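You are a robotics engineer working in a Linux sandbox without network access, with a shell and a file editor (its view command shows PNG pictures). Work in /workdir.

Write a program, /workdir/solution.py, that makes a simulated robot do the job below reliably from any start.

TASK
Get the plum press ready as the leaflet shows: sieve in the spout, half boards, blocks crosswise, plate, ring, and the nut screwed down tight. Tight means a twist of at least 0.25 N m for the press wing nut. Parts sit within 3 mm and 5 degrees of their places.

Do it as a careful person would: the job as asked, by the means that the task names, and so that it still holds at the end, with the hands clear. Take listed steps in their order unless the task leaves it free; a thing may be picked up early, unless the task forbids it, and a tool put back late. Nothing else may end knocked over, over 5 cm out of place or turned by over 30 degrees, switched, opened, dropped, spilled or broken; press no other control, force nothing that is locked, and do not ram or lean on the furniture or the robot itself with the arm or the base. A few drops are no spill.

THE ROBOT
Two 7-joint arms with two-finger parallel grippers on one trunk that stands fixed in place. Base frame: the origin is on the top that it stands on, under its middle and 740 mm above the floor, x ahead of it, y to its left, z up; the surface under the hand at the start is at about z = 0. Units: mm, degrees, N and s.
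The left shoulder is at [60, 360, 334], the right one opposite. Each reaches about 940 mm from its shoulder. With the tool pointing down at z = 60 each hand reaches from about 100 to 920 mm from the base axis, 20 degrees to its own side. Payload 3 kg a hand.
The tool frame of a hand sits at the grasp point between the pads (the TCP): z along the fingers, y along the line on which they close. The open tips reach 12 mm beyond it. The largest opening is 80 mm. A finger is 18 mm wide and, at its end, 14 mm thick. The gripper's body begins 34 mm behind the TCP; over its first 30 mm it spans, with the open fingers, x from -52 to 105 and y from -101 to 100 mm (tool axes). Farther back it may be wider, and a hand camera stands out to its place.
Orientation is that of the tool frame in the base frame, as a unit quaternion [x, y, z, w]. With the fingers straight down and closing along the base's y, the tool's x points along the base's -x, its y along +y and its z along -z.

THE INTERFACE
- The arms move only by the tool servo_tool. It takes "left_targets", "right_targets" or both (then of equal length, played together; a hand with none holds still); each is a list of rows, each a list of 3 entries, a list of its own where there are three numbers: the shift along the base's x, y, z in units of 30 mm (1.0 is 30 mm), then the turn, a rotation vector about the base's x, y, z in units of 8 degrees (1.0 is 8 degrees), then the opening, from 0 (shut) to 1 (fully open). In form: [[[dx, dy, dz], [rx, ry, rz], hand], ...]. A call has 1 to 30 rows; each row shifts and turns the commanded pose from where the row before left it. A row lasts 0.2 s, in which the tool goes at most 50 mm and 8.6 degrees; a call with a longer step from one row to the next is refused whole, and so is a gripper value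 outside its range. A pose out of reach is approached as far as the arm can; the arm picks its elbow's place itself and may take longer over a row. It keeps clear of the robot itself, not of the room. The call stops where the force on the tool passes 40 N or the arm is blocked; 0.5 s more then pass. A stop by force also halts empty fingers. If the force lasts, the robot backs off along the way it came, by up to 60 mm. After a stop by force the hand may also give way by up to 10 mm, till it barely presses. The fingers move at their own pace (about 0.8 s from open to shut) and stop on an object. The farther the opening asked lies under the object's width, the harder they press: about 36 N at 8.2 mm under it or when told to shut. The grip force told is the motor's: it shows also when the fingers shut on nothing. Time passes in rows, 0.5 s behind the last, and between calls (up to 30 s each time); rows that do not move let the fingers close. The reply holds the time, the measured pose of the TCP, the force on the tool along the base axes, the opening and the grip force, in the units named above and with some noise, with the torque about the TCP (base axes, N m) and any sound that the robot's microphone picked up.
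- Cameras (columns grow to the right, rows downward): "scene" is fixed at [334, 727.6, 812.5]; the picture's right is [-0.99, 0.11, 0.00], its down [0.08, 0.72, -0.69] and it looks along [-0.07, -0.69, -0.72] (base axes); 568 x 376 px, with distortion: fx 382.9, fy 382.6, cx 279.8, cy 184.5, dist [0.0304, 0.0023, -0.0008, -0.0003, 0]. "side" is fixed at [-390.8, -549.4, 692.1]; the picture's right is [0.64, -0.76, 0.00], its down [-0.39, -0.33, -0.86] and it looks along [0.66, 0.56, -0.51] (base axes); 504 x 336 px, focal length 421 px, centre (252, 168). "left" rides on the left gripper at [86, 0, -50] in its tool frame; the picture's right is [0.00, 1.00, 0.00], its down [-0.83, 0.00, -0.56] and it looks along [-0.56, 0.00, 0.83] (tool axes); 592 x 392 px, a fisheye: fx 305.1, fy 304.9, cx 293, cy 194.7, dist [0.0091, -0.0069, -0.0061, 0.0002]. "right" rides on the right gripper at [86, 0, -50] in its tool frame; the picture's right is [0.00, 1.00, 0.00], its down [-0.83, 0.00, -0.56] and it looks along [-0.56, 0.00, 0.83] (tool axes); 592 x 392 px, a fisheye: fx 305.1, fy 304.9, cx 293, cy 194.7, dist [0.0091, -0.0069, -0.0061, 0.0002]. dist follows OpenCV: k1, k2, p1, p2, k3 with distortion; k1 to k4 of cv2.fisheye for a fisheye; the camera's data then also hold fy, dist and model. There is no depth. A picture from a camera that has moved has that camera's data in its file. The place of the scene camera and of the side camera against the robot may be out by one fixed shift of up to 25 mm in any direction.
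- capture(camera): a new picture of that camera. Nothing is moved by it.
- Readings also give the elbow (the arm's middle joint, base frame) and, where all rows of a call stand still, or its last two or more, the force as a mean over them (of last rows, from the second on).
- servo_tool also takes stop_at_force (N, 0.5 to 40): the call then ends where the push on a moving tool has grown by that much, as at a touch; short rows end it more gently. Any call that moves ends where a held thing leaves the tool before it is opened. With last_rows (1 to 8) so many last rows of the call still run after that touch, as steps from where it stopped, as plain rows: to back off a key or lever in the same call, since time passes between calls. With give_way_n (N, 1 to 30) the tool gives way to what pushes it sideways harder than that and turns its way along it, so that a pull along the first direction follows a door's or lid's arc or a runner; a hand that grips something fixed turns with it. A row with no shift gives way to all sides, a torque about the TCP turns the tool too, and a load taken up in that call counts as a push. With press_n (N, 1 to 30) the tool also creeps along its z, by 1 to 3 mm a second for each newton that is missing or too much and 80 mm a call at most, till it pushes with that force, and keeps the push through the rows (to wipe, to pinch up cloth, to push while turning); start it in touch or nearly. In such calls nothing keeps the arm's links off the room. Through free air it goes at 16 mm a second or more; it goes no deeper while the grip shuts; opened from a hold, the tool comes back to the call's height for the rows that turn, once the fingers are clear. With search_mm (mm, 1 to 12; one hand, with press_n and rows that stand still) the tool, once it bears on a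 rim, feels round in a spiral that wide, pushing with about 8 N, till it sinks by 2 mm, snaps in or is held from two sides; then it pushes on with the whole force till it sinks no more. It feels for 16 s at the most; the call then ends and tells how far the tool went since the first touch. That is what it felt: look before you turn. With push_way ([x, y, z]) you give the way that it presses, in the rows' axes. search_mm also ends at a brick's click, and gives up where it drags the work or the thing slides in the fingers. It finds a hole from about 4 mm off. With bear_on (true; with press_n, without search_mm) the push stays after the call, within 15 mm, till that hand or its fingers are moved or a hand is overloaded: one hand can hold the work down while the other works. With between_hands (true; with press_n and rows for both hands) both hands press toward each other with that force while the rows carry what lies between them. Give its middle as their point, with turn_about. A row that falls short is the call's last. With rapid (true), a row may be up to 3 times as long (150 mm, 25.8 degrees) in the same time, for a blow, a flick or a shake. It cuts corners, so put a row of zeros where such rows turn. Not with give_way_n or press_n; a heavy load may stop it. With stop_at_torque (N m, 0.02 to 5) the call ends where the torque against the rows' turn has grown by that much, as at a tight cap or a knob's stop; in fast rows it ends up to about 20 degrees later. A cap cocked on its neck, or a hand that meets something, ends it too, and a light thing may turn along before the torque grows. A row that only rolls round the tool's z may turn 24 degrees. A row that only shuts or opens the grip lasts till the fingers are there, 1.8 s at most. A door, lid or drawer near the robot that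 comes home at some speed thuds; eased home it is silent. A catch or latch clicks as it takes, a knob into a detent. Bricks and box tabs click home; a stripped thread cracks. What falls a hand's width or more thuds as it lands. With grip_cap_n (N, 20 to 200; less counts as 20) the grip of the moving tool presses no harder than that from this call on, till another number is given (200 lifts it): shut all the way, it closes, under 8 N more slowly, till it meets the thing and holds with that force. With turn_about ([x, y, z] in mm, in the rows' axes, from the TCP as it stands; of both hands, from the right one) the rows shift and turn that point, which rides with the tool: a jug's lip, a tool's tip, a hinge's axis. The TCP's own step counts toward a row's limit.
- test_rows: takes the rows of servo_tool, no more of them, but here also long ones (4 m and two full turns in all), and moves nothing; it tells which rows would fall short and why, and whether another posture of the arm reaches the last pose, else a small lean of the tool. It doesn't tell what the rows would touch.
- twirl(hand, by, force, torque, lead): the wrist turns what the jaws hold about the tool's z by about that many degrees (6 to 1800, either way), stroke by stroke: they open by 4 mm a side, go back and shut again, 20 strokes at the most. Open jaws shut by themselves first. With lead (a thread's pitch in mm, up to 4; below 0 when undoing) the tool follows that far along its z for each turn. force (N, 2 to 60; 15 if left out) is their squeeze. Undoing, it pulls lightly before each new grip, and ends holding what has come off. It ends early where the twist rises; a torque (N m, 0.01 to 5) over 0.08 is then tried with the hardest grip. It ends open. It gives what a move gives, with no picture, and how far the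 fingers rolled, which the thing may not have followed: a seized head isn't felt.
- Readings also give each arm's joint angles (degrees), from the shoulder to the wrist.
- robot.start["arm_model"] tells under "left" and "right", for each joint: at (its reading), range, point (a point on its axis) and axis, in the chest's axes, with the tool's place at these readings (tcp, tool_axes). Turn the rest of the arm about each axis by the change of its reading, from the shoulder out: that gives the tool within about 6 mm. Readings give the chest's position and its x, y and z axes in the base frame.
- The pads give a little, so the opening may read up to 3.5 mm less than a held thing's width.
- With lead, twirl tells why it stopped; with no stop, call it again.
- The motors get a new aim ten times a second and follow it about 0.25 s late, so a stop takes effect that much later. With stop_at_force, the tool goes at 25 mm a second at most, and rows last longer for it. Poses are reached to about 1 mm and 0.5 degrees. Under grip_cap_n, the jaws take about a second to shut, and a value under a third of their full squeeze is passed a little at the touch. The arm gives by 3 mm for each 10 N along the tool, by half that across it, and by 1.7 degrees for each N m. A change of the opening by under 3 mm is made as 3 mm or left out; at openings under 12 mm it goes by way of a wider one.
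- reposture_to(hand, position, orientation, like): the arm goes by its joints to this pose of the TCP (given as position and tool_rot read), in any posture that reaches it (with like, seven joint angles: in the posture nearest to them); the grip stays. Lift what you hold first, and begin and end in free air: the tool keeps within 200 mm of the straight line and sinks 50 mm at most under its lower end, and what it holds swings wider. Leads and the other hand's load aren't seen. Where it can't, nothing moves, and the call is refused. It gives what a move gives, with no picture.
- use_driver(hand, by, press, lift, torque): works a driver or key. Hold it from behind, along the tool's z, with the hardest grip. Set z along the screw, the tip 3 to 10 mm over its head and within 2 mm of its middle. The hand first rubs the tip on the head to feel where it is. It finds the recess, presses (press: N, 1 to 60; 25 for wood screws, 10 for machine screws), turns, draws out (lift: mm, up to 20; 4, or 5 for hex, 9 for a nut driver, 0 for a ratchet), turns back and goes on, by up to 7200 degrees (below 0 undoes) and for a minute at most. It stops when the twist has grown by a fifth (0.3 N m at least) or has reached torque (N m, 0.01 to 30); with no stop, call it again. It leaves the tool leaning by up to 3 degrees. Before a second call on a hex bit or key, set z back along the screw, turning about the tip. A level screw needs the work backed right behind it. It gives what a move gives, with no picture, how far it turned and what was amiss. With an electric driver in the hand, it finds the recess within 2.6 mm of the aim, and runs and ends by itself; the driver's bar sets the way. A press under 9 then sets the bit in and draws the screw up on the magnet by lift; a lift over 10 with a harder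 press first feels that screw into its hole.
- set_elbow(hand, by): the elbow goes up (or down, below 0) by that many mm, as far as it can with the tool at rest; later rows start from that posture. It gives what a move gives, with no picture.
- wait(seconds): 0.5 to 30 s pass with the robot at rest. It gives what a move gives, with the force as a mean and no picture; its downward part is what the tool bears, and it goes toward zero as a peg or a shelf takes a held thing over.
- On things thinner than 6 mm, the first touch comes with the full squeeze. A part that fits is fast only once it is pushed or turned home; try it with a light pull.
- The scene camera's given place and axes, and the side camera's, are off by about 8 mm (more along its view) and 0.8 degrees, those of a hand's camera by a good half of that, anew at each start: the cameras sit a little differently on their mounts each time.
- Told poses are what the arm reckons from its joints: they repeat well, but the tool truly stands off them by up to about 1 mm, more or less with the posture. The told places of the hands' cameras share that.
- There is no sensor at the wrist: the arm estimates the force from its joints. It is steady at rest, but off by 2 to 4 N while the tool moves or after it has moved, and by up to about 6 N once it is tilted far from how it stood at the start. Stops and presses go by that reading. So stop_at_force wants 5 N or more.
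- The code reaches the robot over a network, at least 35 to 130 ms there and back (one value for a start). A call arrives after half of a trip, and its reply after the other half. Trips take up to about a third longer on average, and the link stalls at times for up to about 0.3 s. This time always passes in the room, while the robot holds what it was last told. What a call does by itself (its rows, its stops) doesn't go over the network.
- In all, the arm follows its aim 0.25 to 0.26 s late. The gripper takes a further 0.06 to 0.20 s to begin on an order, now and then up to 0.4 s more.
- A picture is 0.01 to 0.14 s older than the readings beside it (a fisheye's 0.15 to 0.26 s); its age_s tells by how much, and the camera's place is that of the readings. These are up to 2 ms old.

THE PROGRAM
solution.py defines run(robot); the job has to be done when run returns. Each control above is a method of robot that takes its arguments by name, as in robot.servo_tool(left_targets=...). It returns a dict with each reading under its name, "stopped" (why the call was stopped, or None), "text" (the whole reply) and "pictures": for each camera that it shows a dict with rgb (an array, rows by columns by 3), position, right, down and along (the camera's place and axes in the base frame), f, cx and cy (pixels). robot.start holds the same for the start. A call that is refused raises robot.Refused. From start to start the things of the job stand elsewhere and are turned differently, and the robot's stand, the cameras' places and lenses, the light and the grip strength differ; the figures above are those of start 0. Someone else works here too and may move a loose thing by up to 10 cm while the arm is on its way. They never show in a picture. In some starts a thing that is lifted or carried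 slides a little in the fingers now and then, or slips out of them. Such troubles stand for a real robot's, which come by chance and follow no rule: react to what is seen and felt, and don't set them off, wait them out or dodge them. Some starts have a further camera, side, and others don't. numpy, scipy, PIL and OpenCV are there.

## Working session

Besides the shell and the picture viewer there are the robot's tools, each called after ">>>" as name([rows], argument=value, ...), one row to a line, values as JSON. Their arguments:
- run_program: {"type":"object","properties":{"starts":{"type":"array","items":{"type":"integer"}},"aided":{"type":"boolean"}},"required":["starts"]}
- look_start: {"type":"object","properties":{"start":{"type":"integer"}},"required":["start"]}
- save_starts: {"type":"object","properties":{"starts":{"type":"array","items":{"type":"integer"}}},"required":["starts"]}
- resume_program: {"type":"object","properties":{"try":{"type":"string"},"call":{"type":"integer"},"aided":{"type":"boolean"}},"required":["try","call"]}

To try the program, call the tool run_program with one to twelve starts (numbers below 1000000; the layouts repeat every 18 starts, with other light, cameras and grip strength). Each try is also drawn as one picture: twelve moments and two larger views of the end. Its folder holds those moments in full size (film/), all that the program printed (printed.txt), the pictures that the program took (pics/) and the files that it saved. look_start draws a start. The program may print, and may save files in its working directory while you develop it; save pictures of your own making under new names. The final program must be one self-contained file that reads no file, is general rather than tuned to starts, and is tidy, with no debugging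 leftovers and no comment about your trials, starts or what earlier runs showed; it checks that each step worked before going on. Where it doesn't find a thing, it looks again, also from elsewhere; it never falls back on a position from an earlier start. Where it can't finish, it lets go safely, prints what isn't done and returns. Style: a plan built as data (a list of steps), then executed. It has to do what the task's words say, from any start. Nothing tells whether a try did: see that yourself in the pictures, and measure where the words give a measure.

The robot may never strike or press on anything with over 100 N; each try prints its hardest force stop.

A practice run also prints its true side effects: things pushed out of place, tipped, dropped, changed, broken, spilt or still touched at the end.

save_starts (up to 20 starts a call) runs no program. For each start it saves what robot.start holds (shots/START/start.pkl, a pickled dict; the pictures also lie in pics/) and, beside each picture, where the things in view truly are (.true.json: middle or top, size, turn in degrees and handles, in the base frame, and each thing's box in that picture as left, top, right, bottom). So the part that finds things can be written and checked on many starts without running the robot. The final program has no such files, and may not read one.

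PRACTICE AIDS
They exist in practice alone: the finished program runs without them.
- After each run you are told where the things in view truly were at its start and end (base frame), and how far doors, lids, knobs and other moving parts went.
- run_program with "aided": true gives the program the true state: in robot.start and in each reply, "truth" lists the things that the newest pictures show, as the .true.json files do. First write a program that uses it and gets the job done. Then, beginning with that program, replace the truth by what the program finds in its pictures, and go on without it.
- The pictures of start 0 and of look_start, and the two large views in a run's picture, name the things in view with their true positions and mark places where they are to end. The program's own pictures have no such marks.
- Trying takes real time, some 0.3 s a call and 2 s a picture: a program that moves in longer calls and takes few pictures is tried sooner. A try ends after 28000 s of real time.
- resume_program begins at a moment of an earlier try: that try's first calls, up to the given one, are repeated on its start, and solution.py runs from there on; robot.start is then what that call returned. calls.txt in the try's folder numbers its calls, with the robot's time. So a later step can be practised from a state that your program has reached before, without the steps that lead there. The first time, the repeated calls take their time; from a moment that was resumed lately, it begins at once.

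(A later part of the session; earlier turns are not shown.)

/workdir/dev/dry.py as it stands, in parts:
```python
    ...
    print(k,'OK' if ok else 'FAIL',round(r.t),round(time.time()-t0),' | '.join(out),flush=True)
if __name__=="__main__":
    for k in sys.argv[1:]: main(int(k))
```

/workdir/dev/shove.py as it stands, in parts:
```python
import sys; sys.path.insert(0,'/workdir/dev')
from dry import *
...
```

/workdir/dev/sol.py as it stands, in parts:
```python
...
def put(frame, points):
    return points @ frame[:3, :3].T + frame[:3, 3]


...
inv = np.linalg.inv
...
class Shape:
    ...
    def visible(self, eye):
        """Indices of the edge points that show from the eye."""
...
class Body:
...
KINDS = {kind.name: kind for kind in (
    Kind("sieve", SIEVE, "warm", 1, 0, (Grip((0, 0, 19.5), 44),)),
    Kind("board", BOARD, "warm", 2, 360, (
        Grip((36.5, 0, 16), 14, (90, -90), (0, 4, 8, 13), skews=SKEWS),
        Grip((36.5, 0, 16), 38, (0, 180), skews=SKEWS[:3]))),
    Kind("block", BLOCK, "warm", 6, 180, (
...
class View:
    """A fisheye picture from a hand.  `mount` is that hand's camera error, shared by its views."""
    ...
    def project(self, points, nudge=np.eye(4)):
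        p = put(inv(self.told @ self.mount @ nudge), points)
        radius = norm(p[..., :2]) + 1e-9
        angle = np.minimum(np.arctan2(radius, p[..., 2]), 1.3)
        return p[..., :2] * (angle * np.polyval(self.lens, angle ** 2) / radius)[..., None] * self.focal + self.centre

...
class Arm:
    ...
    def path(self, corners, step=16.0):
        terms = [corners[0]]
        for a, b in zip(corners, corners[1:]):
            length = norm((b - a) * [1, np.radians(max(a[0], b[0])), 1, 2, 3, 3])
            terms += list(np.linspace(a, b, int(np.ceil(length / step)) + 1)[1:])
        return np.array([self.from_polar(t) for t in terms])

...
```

```bash
cd /workdir && cat > dev/pic.py <<'EOF'
# usage: pic.py run out cols scale n1 n2 ... : montage of the looks with my call numbers, fits drawn in
import sys,glob,pickle; sys.path.insert(0,'/workdir/dev')
from sol import *
import json
def load(run):
    D=pickle.load(open(f'/workdir/runs/{run}/debug.pkl','rb'))
    fs=[f for f in sorted(glob.glob(f'/workdir/runs/{run}/pics/*.png'),key=lambda f:int(f.split('/')[-1].split('_')[0])) if '/000_' not in f]
    fs=fs[len(fs)-len(D[2]):]
    return D,{n:(f,h,w) for f,(n,h,w) in zip(fs,D[2])}
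def view(entry,mount):
    f,h,w=entry; j=json.load(open(f[:-3]+'json')); j=j.get('camera',j); j['rgb']=cv2.imread(f)[...,::-1].copy(); return View(j,mount.copy(),w),j['rgb']
def draw(im,v,body,col,sc):
    i=body.shape.visible(put(inv(body.pose),v.eye))
    for x,y in (v.project(put(body.pose,body.shape.points[i]))+.5)*sc-.5: cv2.circle(im,(int(round(x)),int(round(y))),1 if sc>1.4 else 0,col,-1)
def mont(ims,cols,out):
    while len(ims)%cols: ims.append(ims[0]*0)
    cv2.imwrite(out,np.vstack([np.hstack(ims[r:r+cols]) for r in range(0,len(ims),cols)]))
if __name__=='__main__':
    run,out,cols,sc=sys.argv[1],sys.argv[2],int(sys.argv[3]),float(sys.argv[4]); D,P=load(run); ims=[]
    for n in map(int,sys.argv[5:]):
        n=min(P,key=lambda m:abs(m-n)); fits=[s for s in D[0] if s[0]==n and s[1] in KINDS]
        im=cv2.resize(cv2.imread(P[n][0]),None,fx=sc,fy=sc,interpolation=cv2.INTER_CUBIC)
        if fits:
            s=max(fits,key=lambda s:s[4]); v,_=view(P[n],s[5]); draw(im,v,Body(KINDS[s[1]].shape,s[3]),(0,255,0),sc)
        cv2.putText(im,f'{n} {P[n][1]}',(3,14),0,.5,(0,255,255),1); ims.append(im)
    mont(ims,cols,out)
EOF
python -c "
import json;print(json.load(open('/workdir/runs/012_start1/pics/004_left.json')).keys())"
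sed -n '/^\[199 301\]/,/^\[225 341\]/p' runs/012_start1/debug.txt | cut -c1-250;  sed -n '/^\[57 74\]/,/^\[130 /p' runs/012_start4/debug.txt | cut -c1-200 | grep -v "travel"; sed -n '/^\[192 282\]/,/^\[215 /p' runs/012_start3/debug.txt | cut -c1-200;  grep -A12 "STEP layer 3, block 2" runs/012_start7/debug.txt | head -8 | cut -c1-200
```

```text
dict_keys(['position', 'right', 'down', 'along', 'f', 'cx', 'cy', 'fy', 'dist', 'model', 'age_s'])
[199 301]   jaws 49.0 -> 49.3 F [0.7 0.1 0. ]
[199 301]   travel left [354.  -9.  78.  57.  25.  -0.] err [-0.6  0.1 -0.2  0.  -0.1 -0.2] q [ -1.   8.   4. 152.  30.  39.  24.]
[199 301]   GRASP block 36 left [354.  -9.  33.  57.  25.  -0.] skew 0 slant 0 cost 7.8 hold [ 0.   3.1 32.7]
[201 302]    fit block  0.91 moved [-0.2  0.9 -0.1  0.   0.   0. ] at [411.4 309.9  -0.1]  pic 201
[203 306]   slide left err [-0.3 -0.8  0.7 -0.1 -0.1  0.2] F [-0.9 -1.2  0.6] w 49.3 None
[204 307]   jaws 0 -> 35.1 F [-1.1 -1.2  1.5]
[205 307]   STOPPED servo_tool stopped in row 3 (left hand): the held thing left the tool; the commanded pose is now the measured one
[205 308]   slide left err [  0.4  -0.5 -26.9   0.   -0.2   0.2] F [-1.5  0.6 -2.8] w 0.0 stopped in row 3 (left hand): the held thing left the tool; the commanded pose is now the measured one
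[207 311]   travel left [343.   5. 350.  -5.  34.  -0.] err [-0.6 -0.6  0.5 -0.1 -0.2 -0.1] q [ -3. -14.  -0. 130.  -2.  99.  -3.]
[209 313] SETBACK Setback('the block slipped out of the hand')
[209 313] STEP layer 2, block 1
[212 321]   jaws 49.0 -> 49.0 F [-0.1  0.1  1.2]
[212 321]   travel left [354.  -9.  78.  57.  25.  -0.] err [ 0.2  0.1 -0.2  0.2  0.   0. ] q [ -1.   8.   4. 152.  30.  39.  25.]
[212 321]   GRASP block 36 left [354.  -9.  33.  57.  25.  -0.] skew 0 slant 0 cost 7.8 hold [ 0.   3.1 32.7]
[214 322]    fit block  0.93 moved [-0.6  0.6 -0.   0.   0.   0.1] at [411.4 309.4  -0. ]  pic 214
[216 325]   slide left err [ 0.5 -0.8  0.7  0.3  0.1 -0.1] F [-1.8 -0.2  1. ] w 49.0 None
[217 327]   jaws 0 -> 35.4 F [-2.6 -1.6  1.7]
[218 327]   STOPPED servo_tool stopped in row 2 (left hand): the force on the tool passed its limit at 40 N (the readings are from after the stop); the commanded pose is now the measured one
[218 328]   slide left err [  0.8  -0.4 -40.1   0.3   0.2   0.1] F [-0.5 -1.5  3.9] w 15.7 stopped in row 2 (left hand): the force on the tool passed its limit at 40 N (the readings are from after the stop); the commanded pose is now the measured one
[220 331]   travel left [343.   5. 350.  -5.  34.  -0.] err [-0.6  0.1  0.3 -0.2 -0.3  0.1] q [ -3. -14.  -1. 130.  -2.  98.  -3.]
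[222 332] SETBACK Setback('the block slipped out of the hand')
[222 332] STEP layer 2, block 1
[225 341]   jaws 49.0 -> 49.3 F [-1.  -0.6 -0.4]
[57 74]   GRASP sieve 44 right [466.  17.  34.  13.  20.  -0.] skew 0 slant 0 cost 7.9 hold [-3.8 -2.2 33.9]
[59 75]    fit sieve  0.95 moved [ 0.  -0.1 -0.3  0.   0.   0. ] at [ 509.2 -222.1   -0.3]  pic 59
[61 78]   slide right err [-0.3  0.2 -0.   0.2 -0.   0.2] F [ 0.3 -1.   0.8] w 57.1 None
[62 80]   jaws 0 -> 42.9 F [-0.2 -1.   0.2]
[65 82]    fit sieve in hand 0.96 moved [-0.3  1.2 -0.3  0.5  0.1  0.4] at [ 508.6 -221.3   44.3]  pic 65
[67 82]   SOUND ['heard: thud']
[67 82]   STOPPED servo_tool stopped in row 14 (right hand): the held thing left the tool; the commanded pose is now the measured one
[67 86] SETBACK Setback('the right arm was held up: stopped in row 14 (right hand): the held thing left the tool; the commanded pose is now the measured one')
[67 86] STEP sieve in the spout
[121 158] SETBACK Setback('the sieve slipped out of the hand')
[121 158] STEP sieve in the spout
[124 165]   jaws 57.0 -> 57.1 F [-0.6 -1.3  0.5]
[124 165]   GRASP sieve 44 right [604.  36.  34.  -6.  38.  -0.] skew 0 slant 0 cost 8.5 hold [ 0.3  0.1 34.5]
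[126 166]    fit sieve  0.26 moved [ 4.2  8.9 -0.   0.   0.   0. ] at [552.7   3.   -0. ]  pic 126
[174 220] SETBACK Setback('the sieve is not where it was')
[174 220] STEP sieve in the spout
[176 225]   GRASP sieve 44 right [604.  36.  34.  -6.  38.  -0.] skew 0 slant 0 cost 8.5 hold [ 0.3  0.1 34.5]
[178 227]    fit sieve  0.23 moved [-1.   4.9  0.   0.   0.   0. ] at [547.4  -0.8   0. ]  pic 178
[226 283] SETBACK Setback('the sieve is not where it was')
[226 283] STEP sieve in the spout
[228 289]   GRASP sieve 44 right [604.  36.  34.  -6.  38.  -0.] skew 0 slant 0 cost 8.5 hold [ 0.3  0.1 34.5]
[230 290]    fit sieve  0.28 moved [ 3.4  8.1 -0.   0.   0.   0. ] at [551.9   2.4  -0. ]  pic 230
[278 344] SETBACK Setback('the sieve is not where it was')
[278 344] STEP sieve in the spout
[280 351]   GRASP sieve 44 right [603.  36.  34.  -6.  38.  -0.] skew 0 slant 0 cost 8.5 hold [ 0.3  0.1 34.5]
[282 352]    fit sieve  0.28 moved [-1.6  5.1  0.1  0.   0.   0. ] at [546.6  -0.7   0.1]  pic 282
[330 408] SETBACK Setback('the sieve is not where it was')
[330 408] STEP sieve in the spout
[332 414]   GRASP sieve 44 right [604.  36.  34.  -6.  38.  -0.] skew 0 slant 0 cost 8.5 hold [ 0.3  0.1 34.5]
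[334 416]    fit sieve  0.29 moved [ 4.   8.6 -0.   0.   0.   0. ] at [552.5   3.3  -0. ]  pic 334
[382 470] SETBACK Setback('the sieve is not where it was')
[382 470] STEP sieve in the spout
[384 477]   GRASP sieve 44 right [604.  36.  34.  -6.  38.  -0.] skew 0 slant 0 cost 8.5 hold [ 0.3  0.1 34.5]
[386 478]    fit sieve  0.34 moved [ 3.9  8.8 -0.1  0.   0.   0. ] at [552.2   3.1  -0.1]  pic 386
[434 530] SETBACK Setback('the sieve is not where it was')
[434 530] END cpu 56
[192 282]   jaws 49.0 -> 49.6 F [0.5 1.1 0.3]
[192 282]   travel left [438. -32.  77. -63.  12.  -0.] err [-0.2 -0.9 -0.   0.2 -0.1  0.2] q [ 20.  15.  12. 144. -28.  31. -37.]
[192 282]   GRASP block 36 left [438. -32.  32. -63.  12.  -0.] skew 0 slant 0 cost 8.9 hold [ 0.   6.3 31.6]
[194 283]    fit block  0.92 moved [-0.3  0.9 -0.1  0.   0.  -0. ] at [432.4 125.6  -0.1]  pic 194
[196 286]   slide left err [-0.4 -0.2  0.6 -0.1  0.  -0.1] F [1.  0.4 0.6] w 49.6 None
[197 287]   jaws 0 -> 36.2 F [0.9 0.6 0.8]
[200 290]    fit block in hand 0.90 moved [ 0.   0.4 -0.7  0.2 -0.   0.1] at [432.6 125.8  43.7]  pic 200
[202 295]   travel left [518. -52. 327.  52.  12.  -0.] err [-0.2 -0.2  0.2  0.3  0.3 -0.2] q [ 22.  -0.  27. 118.  10.  70.  45.]
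[204 296]    fit block in hand 0.92 moved [-0.5 -0.3 -0.  -0.1  0.1 -0.1] at [380.8 -50.8 294.6]  pic 204
[204 296]    fit press  0.91 moved [-0.1 -0.2 -0.1  0.   0.   0. ] at [349.4 -50.9  -0.1]  pic 204
[205 300]   slide left err [-0.5 -0.2 -0.1  0.   0.  -0.3] F [ 3.8 -0.8 -0.7] w 36.2 None
[207 301]    fit block in hand 0.78 moved [0.2 0.1 0.  0.1 0.4 0.1] at [380.9 -51.1 216.5]  pic 207
[207 301]    fit press  0.90 moved [ 0.1  0.1 -0.1  0.   0.  -0. ] at [349.5 -50.7  -0.1]  pic 207
[209 302]   STOPPED servo_tool stopped in row 5 (left hand): the held thing left the tool; the commanded pose is now the measured one
[209 304]   slide left err [-0.4 -0.  12.3  0.   0.1 -0.1] F [2.9 0.1 1.1] w 0.0 stopped in row 5 (left hand): the held thing left the tool; the commanded pose is now the measured one
[210 305] SETBACK Setback('the block did not go in')
[210 305] STEP layer 2, block 1
[212 308]   travel left [518. -52. 327.  52.  11.  -0.] err [ 0.2  0.1 -0.7 -0.1  0.1 -0.1] q [ 23.  -1.  27. 119.  10.  69.  45.]
[214 310]   travel left [623. -37. 350.  37.  34.  -0.] err [-0.7 -0.8  0.4  0.1 -0.3  0.2] q [ 17.  36.  20.  65.   8. 108.  38.]
[218 316]   travel left [271.   4. 400.  -4.  25.   0.] err [ 0.4  1.1 -0.4  0.   0.2 -0.4] q [ -6. -35.   2. 139.  -1. 101.  -4.]
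[220 319]   travel right [569.  28. 350. -28.  34.  -0.] err [ 0.   1.1  0.2 -0.4 -0.1 -0. ] q [ 13.  25.  14.  81.   9. 106.  27.]
[224 324]   travel right [296. -24. 400.  24.  25.   0.] err [-0.5 -1.   0.4  0.1 -0.1 -0. ] q [-10. -32.  -7. 137. -10.  99. -15.]
[226 326]   travel left [355. -47. 350.  47.  34.  -0.] err [-0.3 -0.2  0.   0.3 -0.3  0.2] q [  9. -19.  25. 133.  24.  95.  26.]
[230 331]   travel left [271.   4. 400.  -4.  25.   0.] err [ 0.8 -0.4 -0.2 -0.1  0.2 -0.1] q [ -6. -35.   2. 139.  -0. 101.  -4.]
[232 334]   travel right [289.  33. 350. -33.  34.  -0.] err [ 0.5 -0.9 -0.5  0.2 -0.2  0.2] q [  6. -28.  16. 141.  17.  99.  15.]
[236 338]   travel right [296. -24. 400.  24.  25.   0.] err [ 0.2  1.   0.4 -0.1  0.3 -0.3] q [ -9. -32.  -7. 137. -10.  99. -14.]
[238 342]   travel left [525. -24. 350.  24.  34.  -0.] err [-0.8  1.1 -0.2 -0.1 -0.1  0. ] q [  5.  16.  16.  93.   8. 103.  21.]
[242 346]   travel left [271.   4. 400.  -4.  25.   0.] err [ 1.1 -1.4  0.6  0.  -0.   0.2] q [ -6. -35.   2. 139.  -0. 101.  -4.]
[244 350]   travel right [493.  13. 350. -13.  34.  -0.] err [-1.  -1.5 -0.8  0.3 -0.   0.3] q [  4.  11.   7.  99.   5. 103.  10.]
[248 354]   travel right [296. -24. 400.  24.  25.   0.] err [-0.1  0.1  0.5 -0.1 -0.   0. ] q [-11. -32.  -6. 137. -10.  99. -15.]
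[250 356]   travel left [381. -27. 350.  27.  34.  -0.] err [-1.1  1.4  0.   0.1 -0.  -0. ] q [  3. -10.  16. 125.  13.  97.  16.]
[254 360]   travel left [271.   4. 400.  -4.  25.   0.] err [-0.2 -0.2 -0.4 -0.2 -0.   0. ] q [ -7. -35.   3. 140.   0. 100.  -5.]
[256 362]   travel right [348.  11. 350. -11.  34.  -0.] err [-0.2  0.5 -0.4 -0.2 -0.   0.2] q [ -1. -14.   9. 129.   6.  98.   6.]
[260 366]   travel right [296. -24. 400.  24.  25.   0.] err [ 1.1  1.7 -0.1 -0.3 -0.  -0.4] q [-11. -32.  -6. 137. -10.  99. -14.]
[262 368]   travel left [391.  -2. 350.   2.  34.  -0.] err [-0.5  0.3  0.9  0.   0.1  0.1] q [ -6.  -6.   6. 120.   1. 100.   1.]
[266 372]   travel left [271.   4. 400.  -4.  25.   0.] err [ 1.9 -1.  -0.2  0.1 -0.  -0.2] q [ -6. -35.   3. 139.  -0. 100.  -5.]
[268 374]   travel right [401. -13. 350.  13.  34.  -0.] err [-1.6 -1.   0.5  0.1 -0.  -0. ] q [ -7.  -5.  -3. 119.  -6.  99.  -9.]
[270 375] SETBACK Setback('the block slipped out of the hand')
[270 375] STEP layer 2, block 1
[271 375]   NOT REACHED row 21: the arm would meet the other arm; short by 31.0 mm and 3.0 degrees; anot
[272 375]   NOT REACHED row 20: the arm would meet the other arm; short by 10.0 mm and 1.0 degrees; anot
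[273 375]   NOT REACHED row 21: the arm would meet the other arm; short by 31.0 mm and 3.0 degrees; anot
[274 375]   NOT REACHED row 20: the arm would meet the other arm; short by 10.0 mm and 1.0 degrees; anot
[276 381]   travel right [296. -24. 400.  24.  25.   0.] err [-0.5 -0.5 -0.2  0.1  0.3  0.1] q [-11. -32.  -6. 137. -10.  99. -15.]
[279 385]   jaws 37.0 -> 37.0 F [2.9 1.5 0.7]
[279 385]   travel left [249. -42.  68.  33.  38.   0.] err [-0.1 -0.3  0.  -0.2  0.  -0.1] q [ 10.   8.  23. 159.  15.  50.  10.]
[279 385]   GRASP block 24 left [249. -42.  23.  33.  38.   0.] skew 0 slant 0 cost 10.1 hold [-27.3   0.   23. ]
[281 386]    fit block  1.00 moved [-0.1  0.1 -0.3  0.   0.  -0. ] at [218.9 197.9  -0.3]  pic 281
[283 390]   slide left err [-0.3  0.1 -0.3  0.3 -0.1 -0.1] F [3.8 2.  1.9] w 37.0 None
[284 391]   jaws 0 -> 23.6 F [3.8 2.  1.9]
[287 394]    fit block in hand 1.00 moved [-0.1 -0.2  0.1 -0.4 -0.1 -0.1] at [219.2 197.4  44.7]  pic 287
[289 399]   travel left [543. -54. 317. -36.  38.   0.] err [-0.4 -0.7  0.8  0.1  0.2 -0.3] q [ 31.  25.  36.  90. -28. 106. -19.]
[291 400]    fit block in hand 0.95 moved [-0.  -0.7  0.1  0.2  0.1  0. ] at [381.  -51.9 295.6]  pic 291
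[291 400]    fit press  0.86 moved [0.2 0.  0.  0.  0.  0.1] at [349.6 -50.7   0. ]  pic 291
[292 401]   slide left err [ 0.6  0.7 -0.3  0.1 -0.   0.2] F [ 2.1  0.8 -4.8] w 23.6 None
[294 402]    fit block in hand 0.95 moved [-0.3 -0.5 -0.9 -2.6 -0.1  0.1] at [381.8 -50.6 293.3]  pic 294
[294 402]    fit press  0.90 moved [0.2 0.3 0.1 0.  0.  0.1] at [349.7 -50.5   0.1]  pic 294
[295 403]   slide left err [-0.4 -0.7 -0.5  0.1 -0.6 -0.3] F [-0.9  0.1 -3.1] w 23.6 None
[297 404]    fit block in hand 0.98 moved [ 0.3  0.1 -0.  -0.1 -0.  -0. ] at [381.9 -50.9 294.2]  pic 297
[297 404]    fit press  0.90 moved [0.1 0.1 0.  0.  0.  0. ] at [349.6 -50.6   0. ]  pic 297
[298 408]   slide left err [-0.  -0.5  0.7 -0.3  0.1 -0.1] F [ 3.4  1.6 -1.9] w 23.6 None
[300 409]    fit block in hand 0.95 moved [ 0.3 -0.2  0.1  0.1 -0.1 -0.1] at [382.  -51.3 217.7]  pic 300
[300 409]    fit press  0.96 moved [ 0.5  0.2 -0.1  0.   0.   0.1] at [349.9 -50.5  -0.1]  pic 300
[302 410]   STOPPED servo_tool stopped in row 3 (left hand): the force on the tool changed by as much as was asked; the commanded pose now lies on the row's line, as far along as the tool got
[302 411]   slide left err [-0.2 -1.  23.6 -0.1 -0.2  0.1] F [2.  0.4 1.2] w 23.6 stopped in row 3 (left hand): the force on the tool changed by as much as was asked; the commanded pose now lies on th
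[303 412] SETBACK Setback('the block did not go in')
[303 412] STEP layer 2, block 1
[305 415]   travel left [543. -54. 317. -36.  41.   0.] err [-0.6  0.4 -0.4  0.  -0.  -0. ] q [ 33.  27.  35.  89. -29. 108. -19.]
[307 416]    fit block in hand 0.93 moved [-0.2  0.1 -0.1  0.1  0.   0.2] at [380.6 -50.4 293.7]  pic 307
[307 416]    fit press  0.86 moved [0.3 0.2 0.  0.  0.  0.1] at [349.7 -50.6   0. ]  pic 307
[308 417]   slide left err [-0.1 -0.3 -0.   0.1  0.   0.1] F [ 1.3  2.  -4.9] w 23.6 None
[310 418]    fit block in hand 0.96 moved [-0.   0.   0.  -0.1 -0.  -0. ] at [381.5 -50.9 294.7]  pic 310
[310 418]    fit press  0.87 moved [0.3 0.1 0.  0.  0.  0. ] at [349.8 -50.7   0. ]  pic 310
[311 418]   STOPPED servo_tool stopped in row 16 (left hand): the force on the tool changed by as much as was asked; the commanded pose now lies on the row's line, as far along as the tool got
[311 422]   slide left err [-0.1 -0.2  0.2  0.1  0.  -0.2] F [ 2.1  0.1 -0.4] w 23.6 stopped in row 16 (left hand): the force on the tool changed by as much as was asked; the commanded pose now lies o
[312 424] SETBACK Setback('the block met something on its way')
[312 424] STEP layer 2, block 1
[314 426]   travel left [543. -54. 317. -36.  41.   0.] err [ 0.2  0.5 -0.  -0.  -0.  -0.3] q [ 34.  26.  34.  89. -29. 108. -19.]
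[316 427]    fit block in hand 0.94 moved [-0.2 -0.1  0.  -0.2 -0.   0. ] at [381.7 -50.3 294.4]  pic 316
[316 427]    fit press  0.88 moved [0.3 0.1 0.1 0.  0.  0.1] at [349.8 -50.7   0.1]  pic 316
[317 431]   slide left err [ 0.1  0.1  0.5 -0.1  0.   0.3] F [ 1.   2.  -0.5] w 23.6 None
[319 432]    fit block in hand 0.95 moved [ 0.1 -0.1  0.   0.2 -0.  -0.1] at [381.9 -50.8 217.5]  pic 319
[319 432]    fit press  0.96 moved [ 0.4  0.2 -0.3  0.   0.   0. ] at [349.9 -50.6  -0.3]  pic 319
[321 433]   STOPPED servo_tool stopped in row 3 (left hand): the force on the tool changed by as much as was asked; the commanded pose now lies on the row's line, as far along as the tool got
[321 434]   slide left err [ 0.  -1.1 23.8 -0.2 -0.3  0.2] F [0.  2.3 0.4] w 23.6 stopped in row 3 (left hand): the force on the tool changed by as much as was asked; the commanded pose now lies on th
[322 435] SETBACK Setback('the block did not go in')
[322 435] STEP layer 2, block 1
[324 438]   travel left [543. -54. 317. -36.  41.   0.] err [-0.9  0.6 -1.1 -0.1  0.4 -0.3] q [ 34.  26.  34.  89. -29. 108. -20.]
[326 439]    fit block in hand 0.89 moved [-0.  -0.5 -2.1 -2.3  0.1  0. ] at [380.6 -50.6 291.2]  pic 326
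[326 439]    fit press  0.88 moved [ 0.2 -0.  -0.   0.   0.   0. ] at [349.7 -50.8  -0. ]  pic 326
[327 440]   slide left err [-0.3  0.7  0.1 -0.1 -0.1 -0. ] F [ 0.5  1.3 -3.3] w 23.6 None
[329 441]    fit block in hand 0.90 moved [ 0.1  0.  -0.1 -0.1  0.   0.1] at [381.5 -50.3 294.5]  pic 329
[329 441]    fit press  0.86 moved [ 0.3  0.2 -0.1  0.   0.   0.1] at [349.8 -50.6  -0.1]  pic 329
[330 445]   slide left err [-0.2  0.1  0.1  0.2 -0.3  0.2] F [ 2.4  1.2 -1.1] w 23.6 None
[332 446]    fit block in hand 0.96 moved [-0.3 -0.   0.1 -0.   0.1 -0.1] at [381.3 -50.4 217.1]  pic 332
[332 446]    fit press  0.94 moved [ 0.2  0.2 -0.3  0.   0.   0. ] at [349.7 -50.5  -0.3]  pic 332
[334 447]   STOPPED servo_tool stopped in row 3 (left hand): the force on the tool changed by as much as was asked; the commanded pose now lies on the row's line, as far along as the tool got
[334 448]   slide left err [ 0.  -0.7 23.  -0.1 -0.   0.2] F [ 1.6  1.9 -0.5] w 23.6 stopped in row 3 (left hand): the force on the tool changed by as much as was asked; the commanded pose now lies on
[335 449] SETBACK Setback('the block did not go in')
[335 449] STEP layer 2, block 1
[337 452]   travel left [544. -54. 318. -36.  43.   1.] err [-0.7  1.1 -0.8 -0.   0.1  0.1] q [ 36.  28.  32.  87. -30. 111. -19.]
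[339 453]    fit block in hand 0.93 moved [ 0.1  0.   0.4  0.  -0.1  0. ] at [381.  -49.7 293.9]  pic 339
[339 453]    fit press  0.88 moved [0.2 0.1 0.1 0.  0.  0.1] at [349.7 -50.7   0.1]  pic 339
[340 454]   slide left err [-0.3 -0.3  0.4 -0.   0.   0. ] F [ 3.   2.8 -2.6] w 23.6 None
[342 455]    fit block in hand 0.93 moved [ 0.   0.1 -0.3 -0.1  0.  -0. ] at [381.4 -50.9 294.6]  pic 342
[342 455]    fit press  0.84 moved [0.4 0.2 0.  0.  0.  0.1] at [349.8 -50.6   0. ]  pic 342
[343 459]   slide left err [-0.  -0.4 -0.1 -0.   0.  -0.1] F [ 0.9  1.4 -0.5] w 23.6 None
[345 460]    fit block in hand 0.99 moved [ 0.1 -0.   0.   0.  -0.   0. ] at [382.1 -51.  216.9]  pic 345
[345 460]    fit press  0.95 moved [ 0.4  0.3 -0.1  0.   0.   0. ] at [349.8 -50.5  -0.1]  pic 345
[347 461]   STOPPED servo_tool stopped in row 3 (left hand): the force on the tool changed by as much as was asked; the commanded pose now lies on the row's line, as far along as the tool got
[347 462]   slide left err [-0.  -0.9 23.  -0.2 -0.1 -0.2] F [ 0.6  1.1 -1.3] w 23.6 stopped in row 3 (left hand): the force on the tool changed by as much as was asked; the commanded pose now lies on
[348 463] SETBACK Setback('the block did not go in')
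[348 463] STEP layer 2, block 1
[350 466]   travel left [544. -54. 318. -36.  43.   1.] err [ 0.2  0.7 -0.3  0.3  0.1 -0.1] q [ 37.  28.  32.  86. -30. 111. -20.]
[352 467]    fit block in hand 0.92 moved [ 0.  -0.3 -0.1 -0.1  0.  -0. ] at [381.7 -50.4 294.1]  pic 352
[352 467]    fit press  0.85 moved [0.3 0.1 0.1 0.  0.  0.1] at [349.8 -50.7   0.1]  pic 352
[353 471]   slide left err [-0.3 -0.4 -0.1 -0.   0.1 -0.1] F [0.9 0.9 0.1] w 23.6 None
[355 472]    fit block in hand 0.98 moved [ 0.   0.3  0.3  0.2 -0.1 -0. ] at [381.6 -50.7 217.2]  pic 355
[355 472]    fit press  0.95 moved [ 0.3  0.3 -0.3  0.   0.   0. ] at [349.8 -50.5  -0.3]  pic 355
[357 473]   STOPPED servo_tool stopped in row 3 (left hand): the force on the tool changed by as much as was asked; the commanded pose now lies on the row's line, as far along as the tool got
[357 474]   slide left err [-0.1 -0.8 23.1 -0.2 -0.1  0.3] F [0.4 0.6 1.2] w 23.6 stopped in row 3 (left hand): the force on the tool changed by as much as was asked; the commanded pose now lies on th
[358 475] SETBACK Setback('the block did not go in')
[358 475] END cpu 53
[293 454] STEP layer 3, block 2
[295 466]   travel left [348.  39. 400. -39.  25.   0.] err [ 0.3 -0.2 -0.1 -0.4  0.2 -0. ] q [-30. -24.  -2. 131. -13.  95. -30.]
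[296 466]   NOT REACHED row 21: the arm would meet the other arm; short by 16.0 mm and 2.0 degrees; anot
[297 466]   NOT REACHED row 23: the arm would meet the other arm; short by 25.0 mm and 0.0 degrees; anot
[297 466] SETBACK Setback('no block is within reach')
[297 466] STEP layer 3, block 2
[298 466]   NOT REACHED row 21: the arm would meet the other arm; short by 16.0 mm and 2.0 degrees; anot
[299 466]   NOT REACHED row 23: the arm would meet the other arm; short by 25.0 mm and 0.0 degrees; anot
```

```bash
cd /workdir && python dev/pic.py 012_start4 tmp/m1.png 2 1.3 126 130 && python dev/pic.py 012_start7 tmp/m2.png 2 1.3 182 186 188 192 && python dev/pic.py 012_start0 tmp/m3.png 2 1.3 124 373 379 444 && python -c "
import cv2,numpy as np
cv2.imwrite('tmp/m.png',np.vstack([cv2.imread('tmp/m1.png'),cv2.imread('tmp/m2.png')]))"; sed -n '/^\[180 274\]/,/^\[200 /p' runs/012_start7/debug.txt | cut -c1-150 | head -40
```

```text
[180 274]   jaws 19.0 -> 18.9 F [-0.2 -0.5  0.4]
[180 274]   travel left [454.  17.  78. -88. -25.  -0.] err [ 0.8 -0.7 -0.4 -0.3  0.3  0.3] q [  17.   21.  -38.  139.   62.   44. -144.]
[180 274]   GRASP block 6 left [454.  17.  33. -88. -25.  -0.] skew 0 slant 0 cost 12.9 hold [49.  -3.1 32.7]
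[182 275]    fit block  0.77 moved [ 0.2  0.7 -0.5  0.   0.   0.2] at [446.7 480.5  -0.5]  pic 182
[184 278]   slide left err [-0.3  0.   0.9  0.3 -0.1 -0. ] F [-1.1  0.4  0.8] w 18.9 None
[185 280]   jaws 0 -> 5.0 F [-0.7  0.2  1.4]
[188 282]    fit block in hand 0.25 moved [ 1.5 -0.1 -4.2  1.2 -0.8 -0.7] at [447.8 480.7  39.9]  pic 188
[188 282]    fit block in hand 0.23 moved [-0.5  3.7 -5.2  5.3  0.9 -0.3] at [443.6 490.9  40.2]  pic 188
[188 282]    fit block in hand 0.28 moved [-0.5  5.4 -5.   7.6  0.4 -0.3] at [448.1 479.8  39.1]  pic 188
[188 282]    fit block in hand 0.26 moved [ 3.8 -6.3 -0.7  0.1 -1.2  0.1] at [447.7 481.4  40. ]  pic 188
[188 282]    fit block in hand 0.24 moved [ 0.4 -2.7  9.6 -3.2 -0.1  0.2] at [449.1 471.3  57. ]  pic 188
[188 282]    fit block in hand 0.18 moved [ 0.2  2.1 -6.   3.6 -0.  -0.2] at [442.1 495.7  42.4]  pic 188
[188 282]    fit block in hand 0.25 moved [ 2.4 -3.1  6.1 -4.  -2.9  0.1] at [453.3 464.3  52. ]  pic 188
[188 282] SETBACK Setback('the block is not to be seen in the hand')
[188 282] STEP layer 1, block 2
[190 288]   travel left [384. -28. 327. -62. -25.   0.] err [ 0.   0.3 -0.3 -0.   0.   0.2] q [ 32. -34. -12. 156.  21.  50. -81.]
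[192 289]    fit block in hand 0.33 moved [ 1.9 -0.4 -8.6  0.3 -2.2 -0.3] at [352.2 182.1 286.2]  pic 192
[192 289]    fit block in hand 0.20 moved [ 0.9  5.5 -5.1  5.3 -1.3 -0.2] at [351.2 194.6 291. ]  pic 192
[192 289]    fit block in hand 0.36 moved [ 2.3  6.6 -6.9  9.6 -4.   0.3] at [352.6 182.2 287.9]  pic 192
[192 289]    fit block in hand 0.30 moved [ 1.5 -7.5 -6.4 -0.4 -0.8  0.1] at [351.8 182.2 284.9]  pic 192
[192 289]    fit block in hand 0.18 moved [ 0.9  0.2 -0.7 -0.3 -0.8 -0.3] at [351.2 175.4 297.4]  pic 192
[192 289]    fit block in hand 0.25 moved [ 1.   4.9 -8.4  1.9 -1.9 -0.7] at [351.2 200.8 290.7]  pic 192
[192 289]    fit block in hand 0.19 moved [  2.    5.5 -10.    5.9  -3.   -0.3] at [352.3 173.8 286.5]  pic 192
[192 289] SETBACK Setback('the block is not to be seen in the hand')
[192 289] STEP layer 1, block 2
[194 290]   travel left [384. -28. 327. -62. -25.   0.] err [ 0.4  0.4  0.1 -0.   0.   0.2] q [ 32. -34. -12. 155.  21.  50. -81.]
[196 291]    fit block in hand 0.34 moved [ 1.8 -0.8 -8.8 -0.  -2.2 -0.6] at [352.1 181.7 286. ]  pic 196
[196 291]    fit block in hand 0.26 moved [ 0.9  3.9 -5.4  5.6 -1.2 -0.4] at [351.1 193.1 290.7]  pic 196
[196 291]    fit block in hand 0.76 moved [ 2.5  6.6 -6.  11.4 -5.5  0.1] at [352.8 182.2 288.9]  pic 196
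[196 291]    fit press  0.89 moved [ 0.3  0.1 -0.1  0.   0.   0.1] at [350.2 150.4  -0.1]  pic 196
[197 293]   slide left err [-0.4 -0.7  0.1 -0.1 -0.2 -0.2] F [-0.2  0.7  0. ] w 4.9 None
[199 294]    fit block in hand 0.81 moved [ 0.5  0.1 -0.   0.1 -0.3  0.1] at [350.4 182.  294.4]  pic 199
[199 294]    fit press  0.89 moved [ 0.6  0.  -0.1  0.   0.   0.1] at [350.4 150.3  -0.1]  pic 199
[200 299]   slide left err [-0.5 -0.8 -0.3  0.2  0.1  0.3] F [-1.6 -0.7  1. ] w 4.9 None
```

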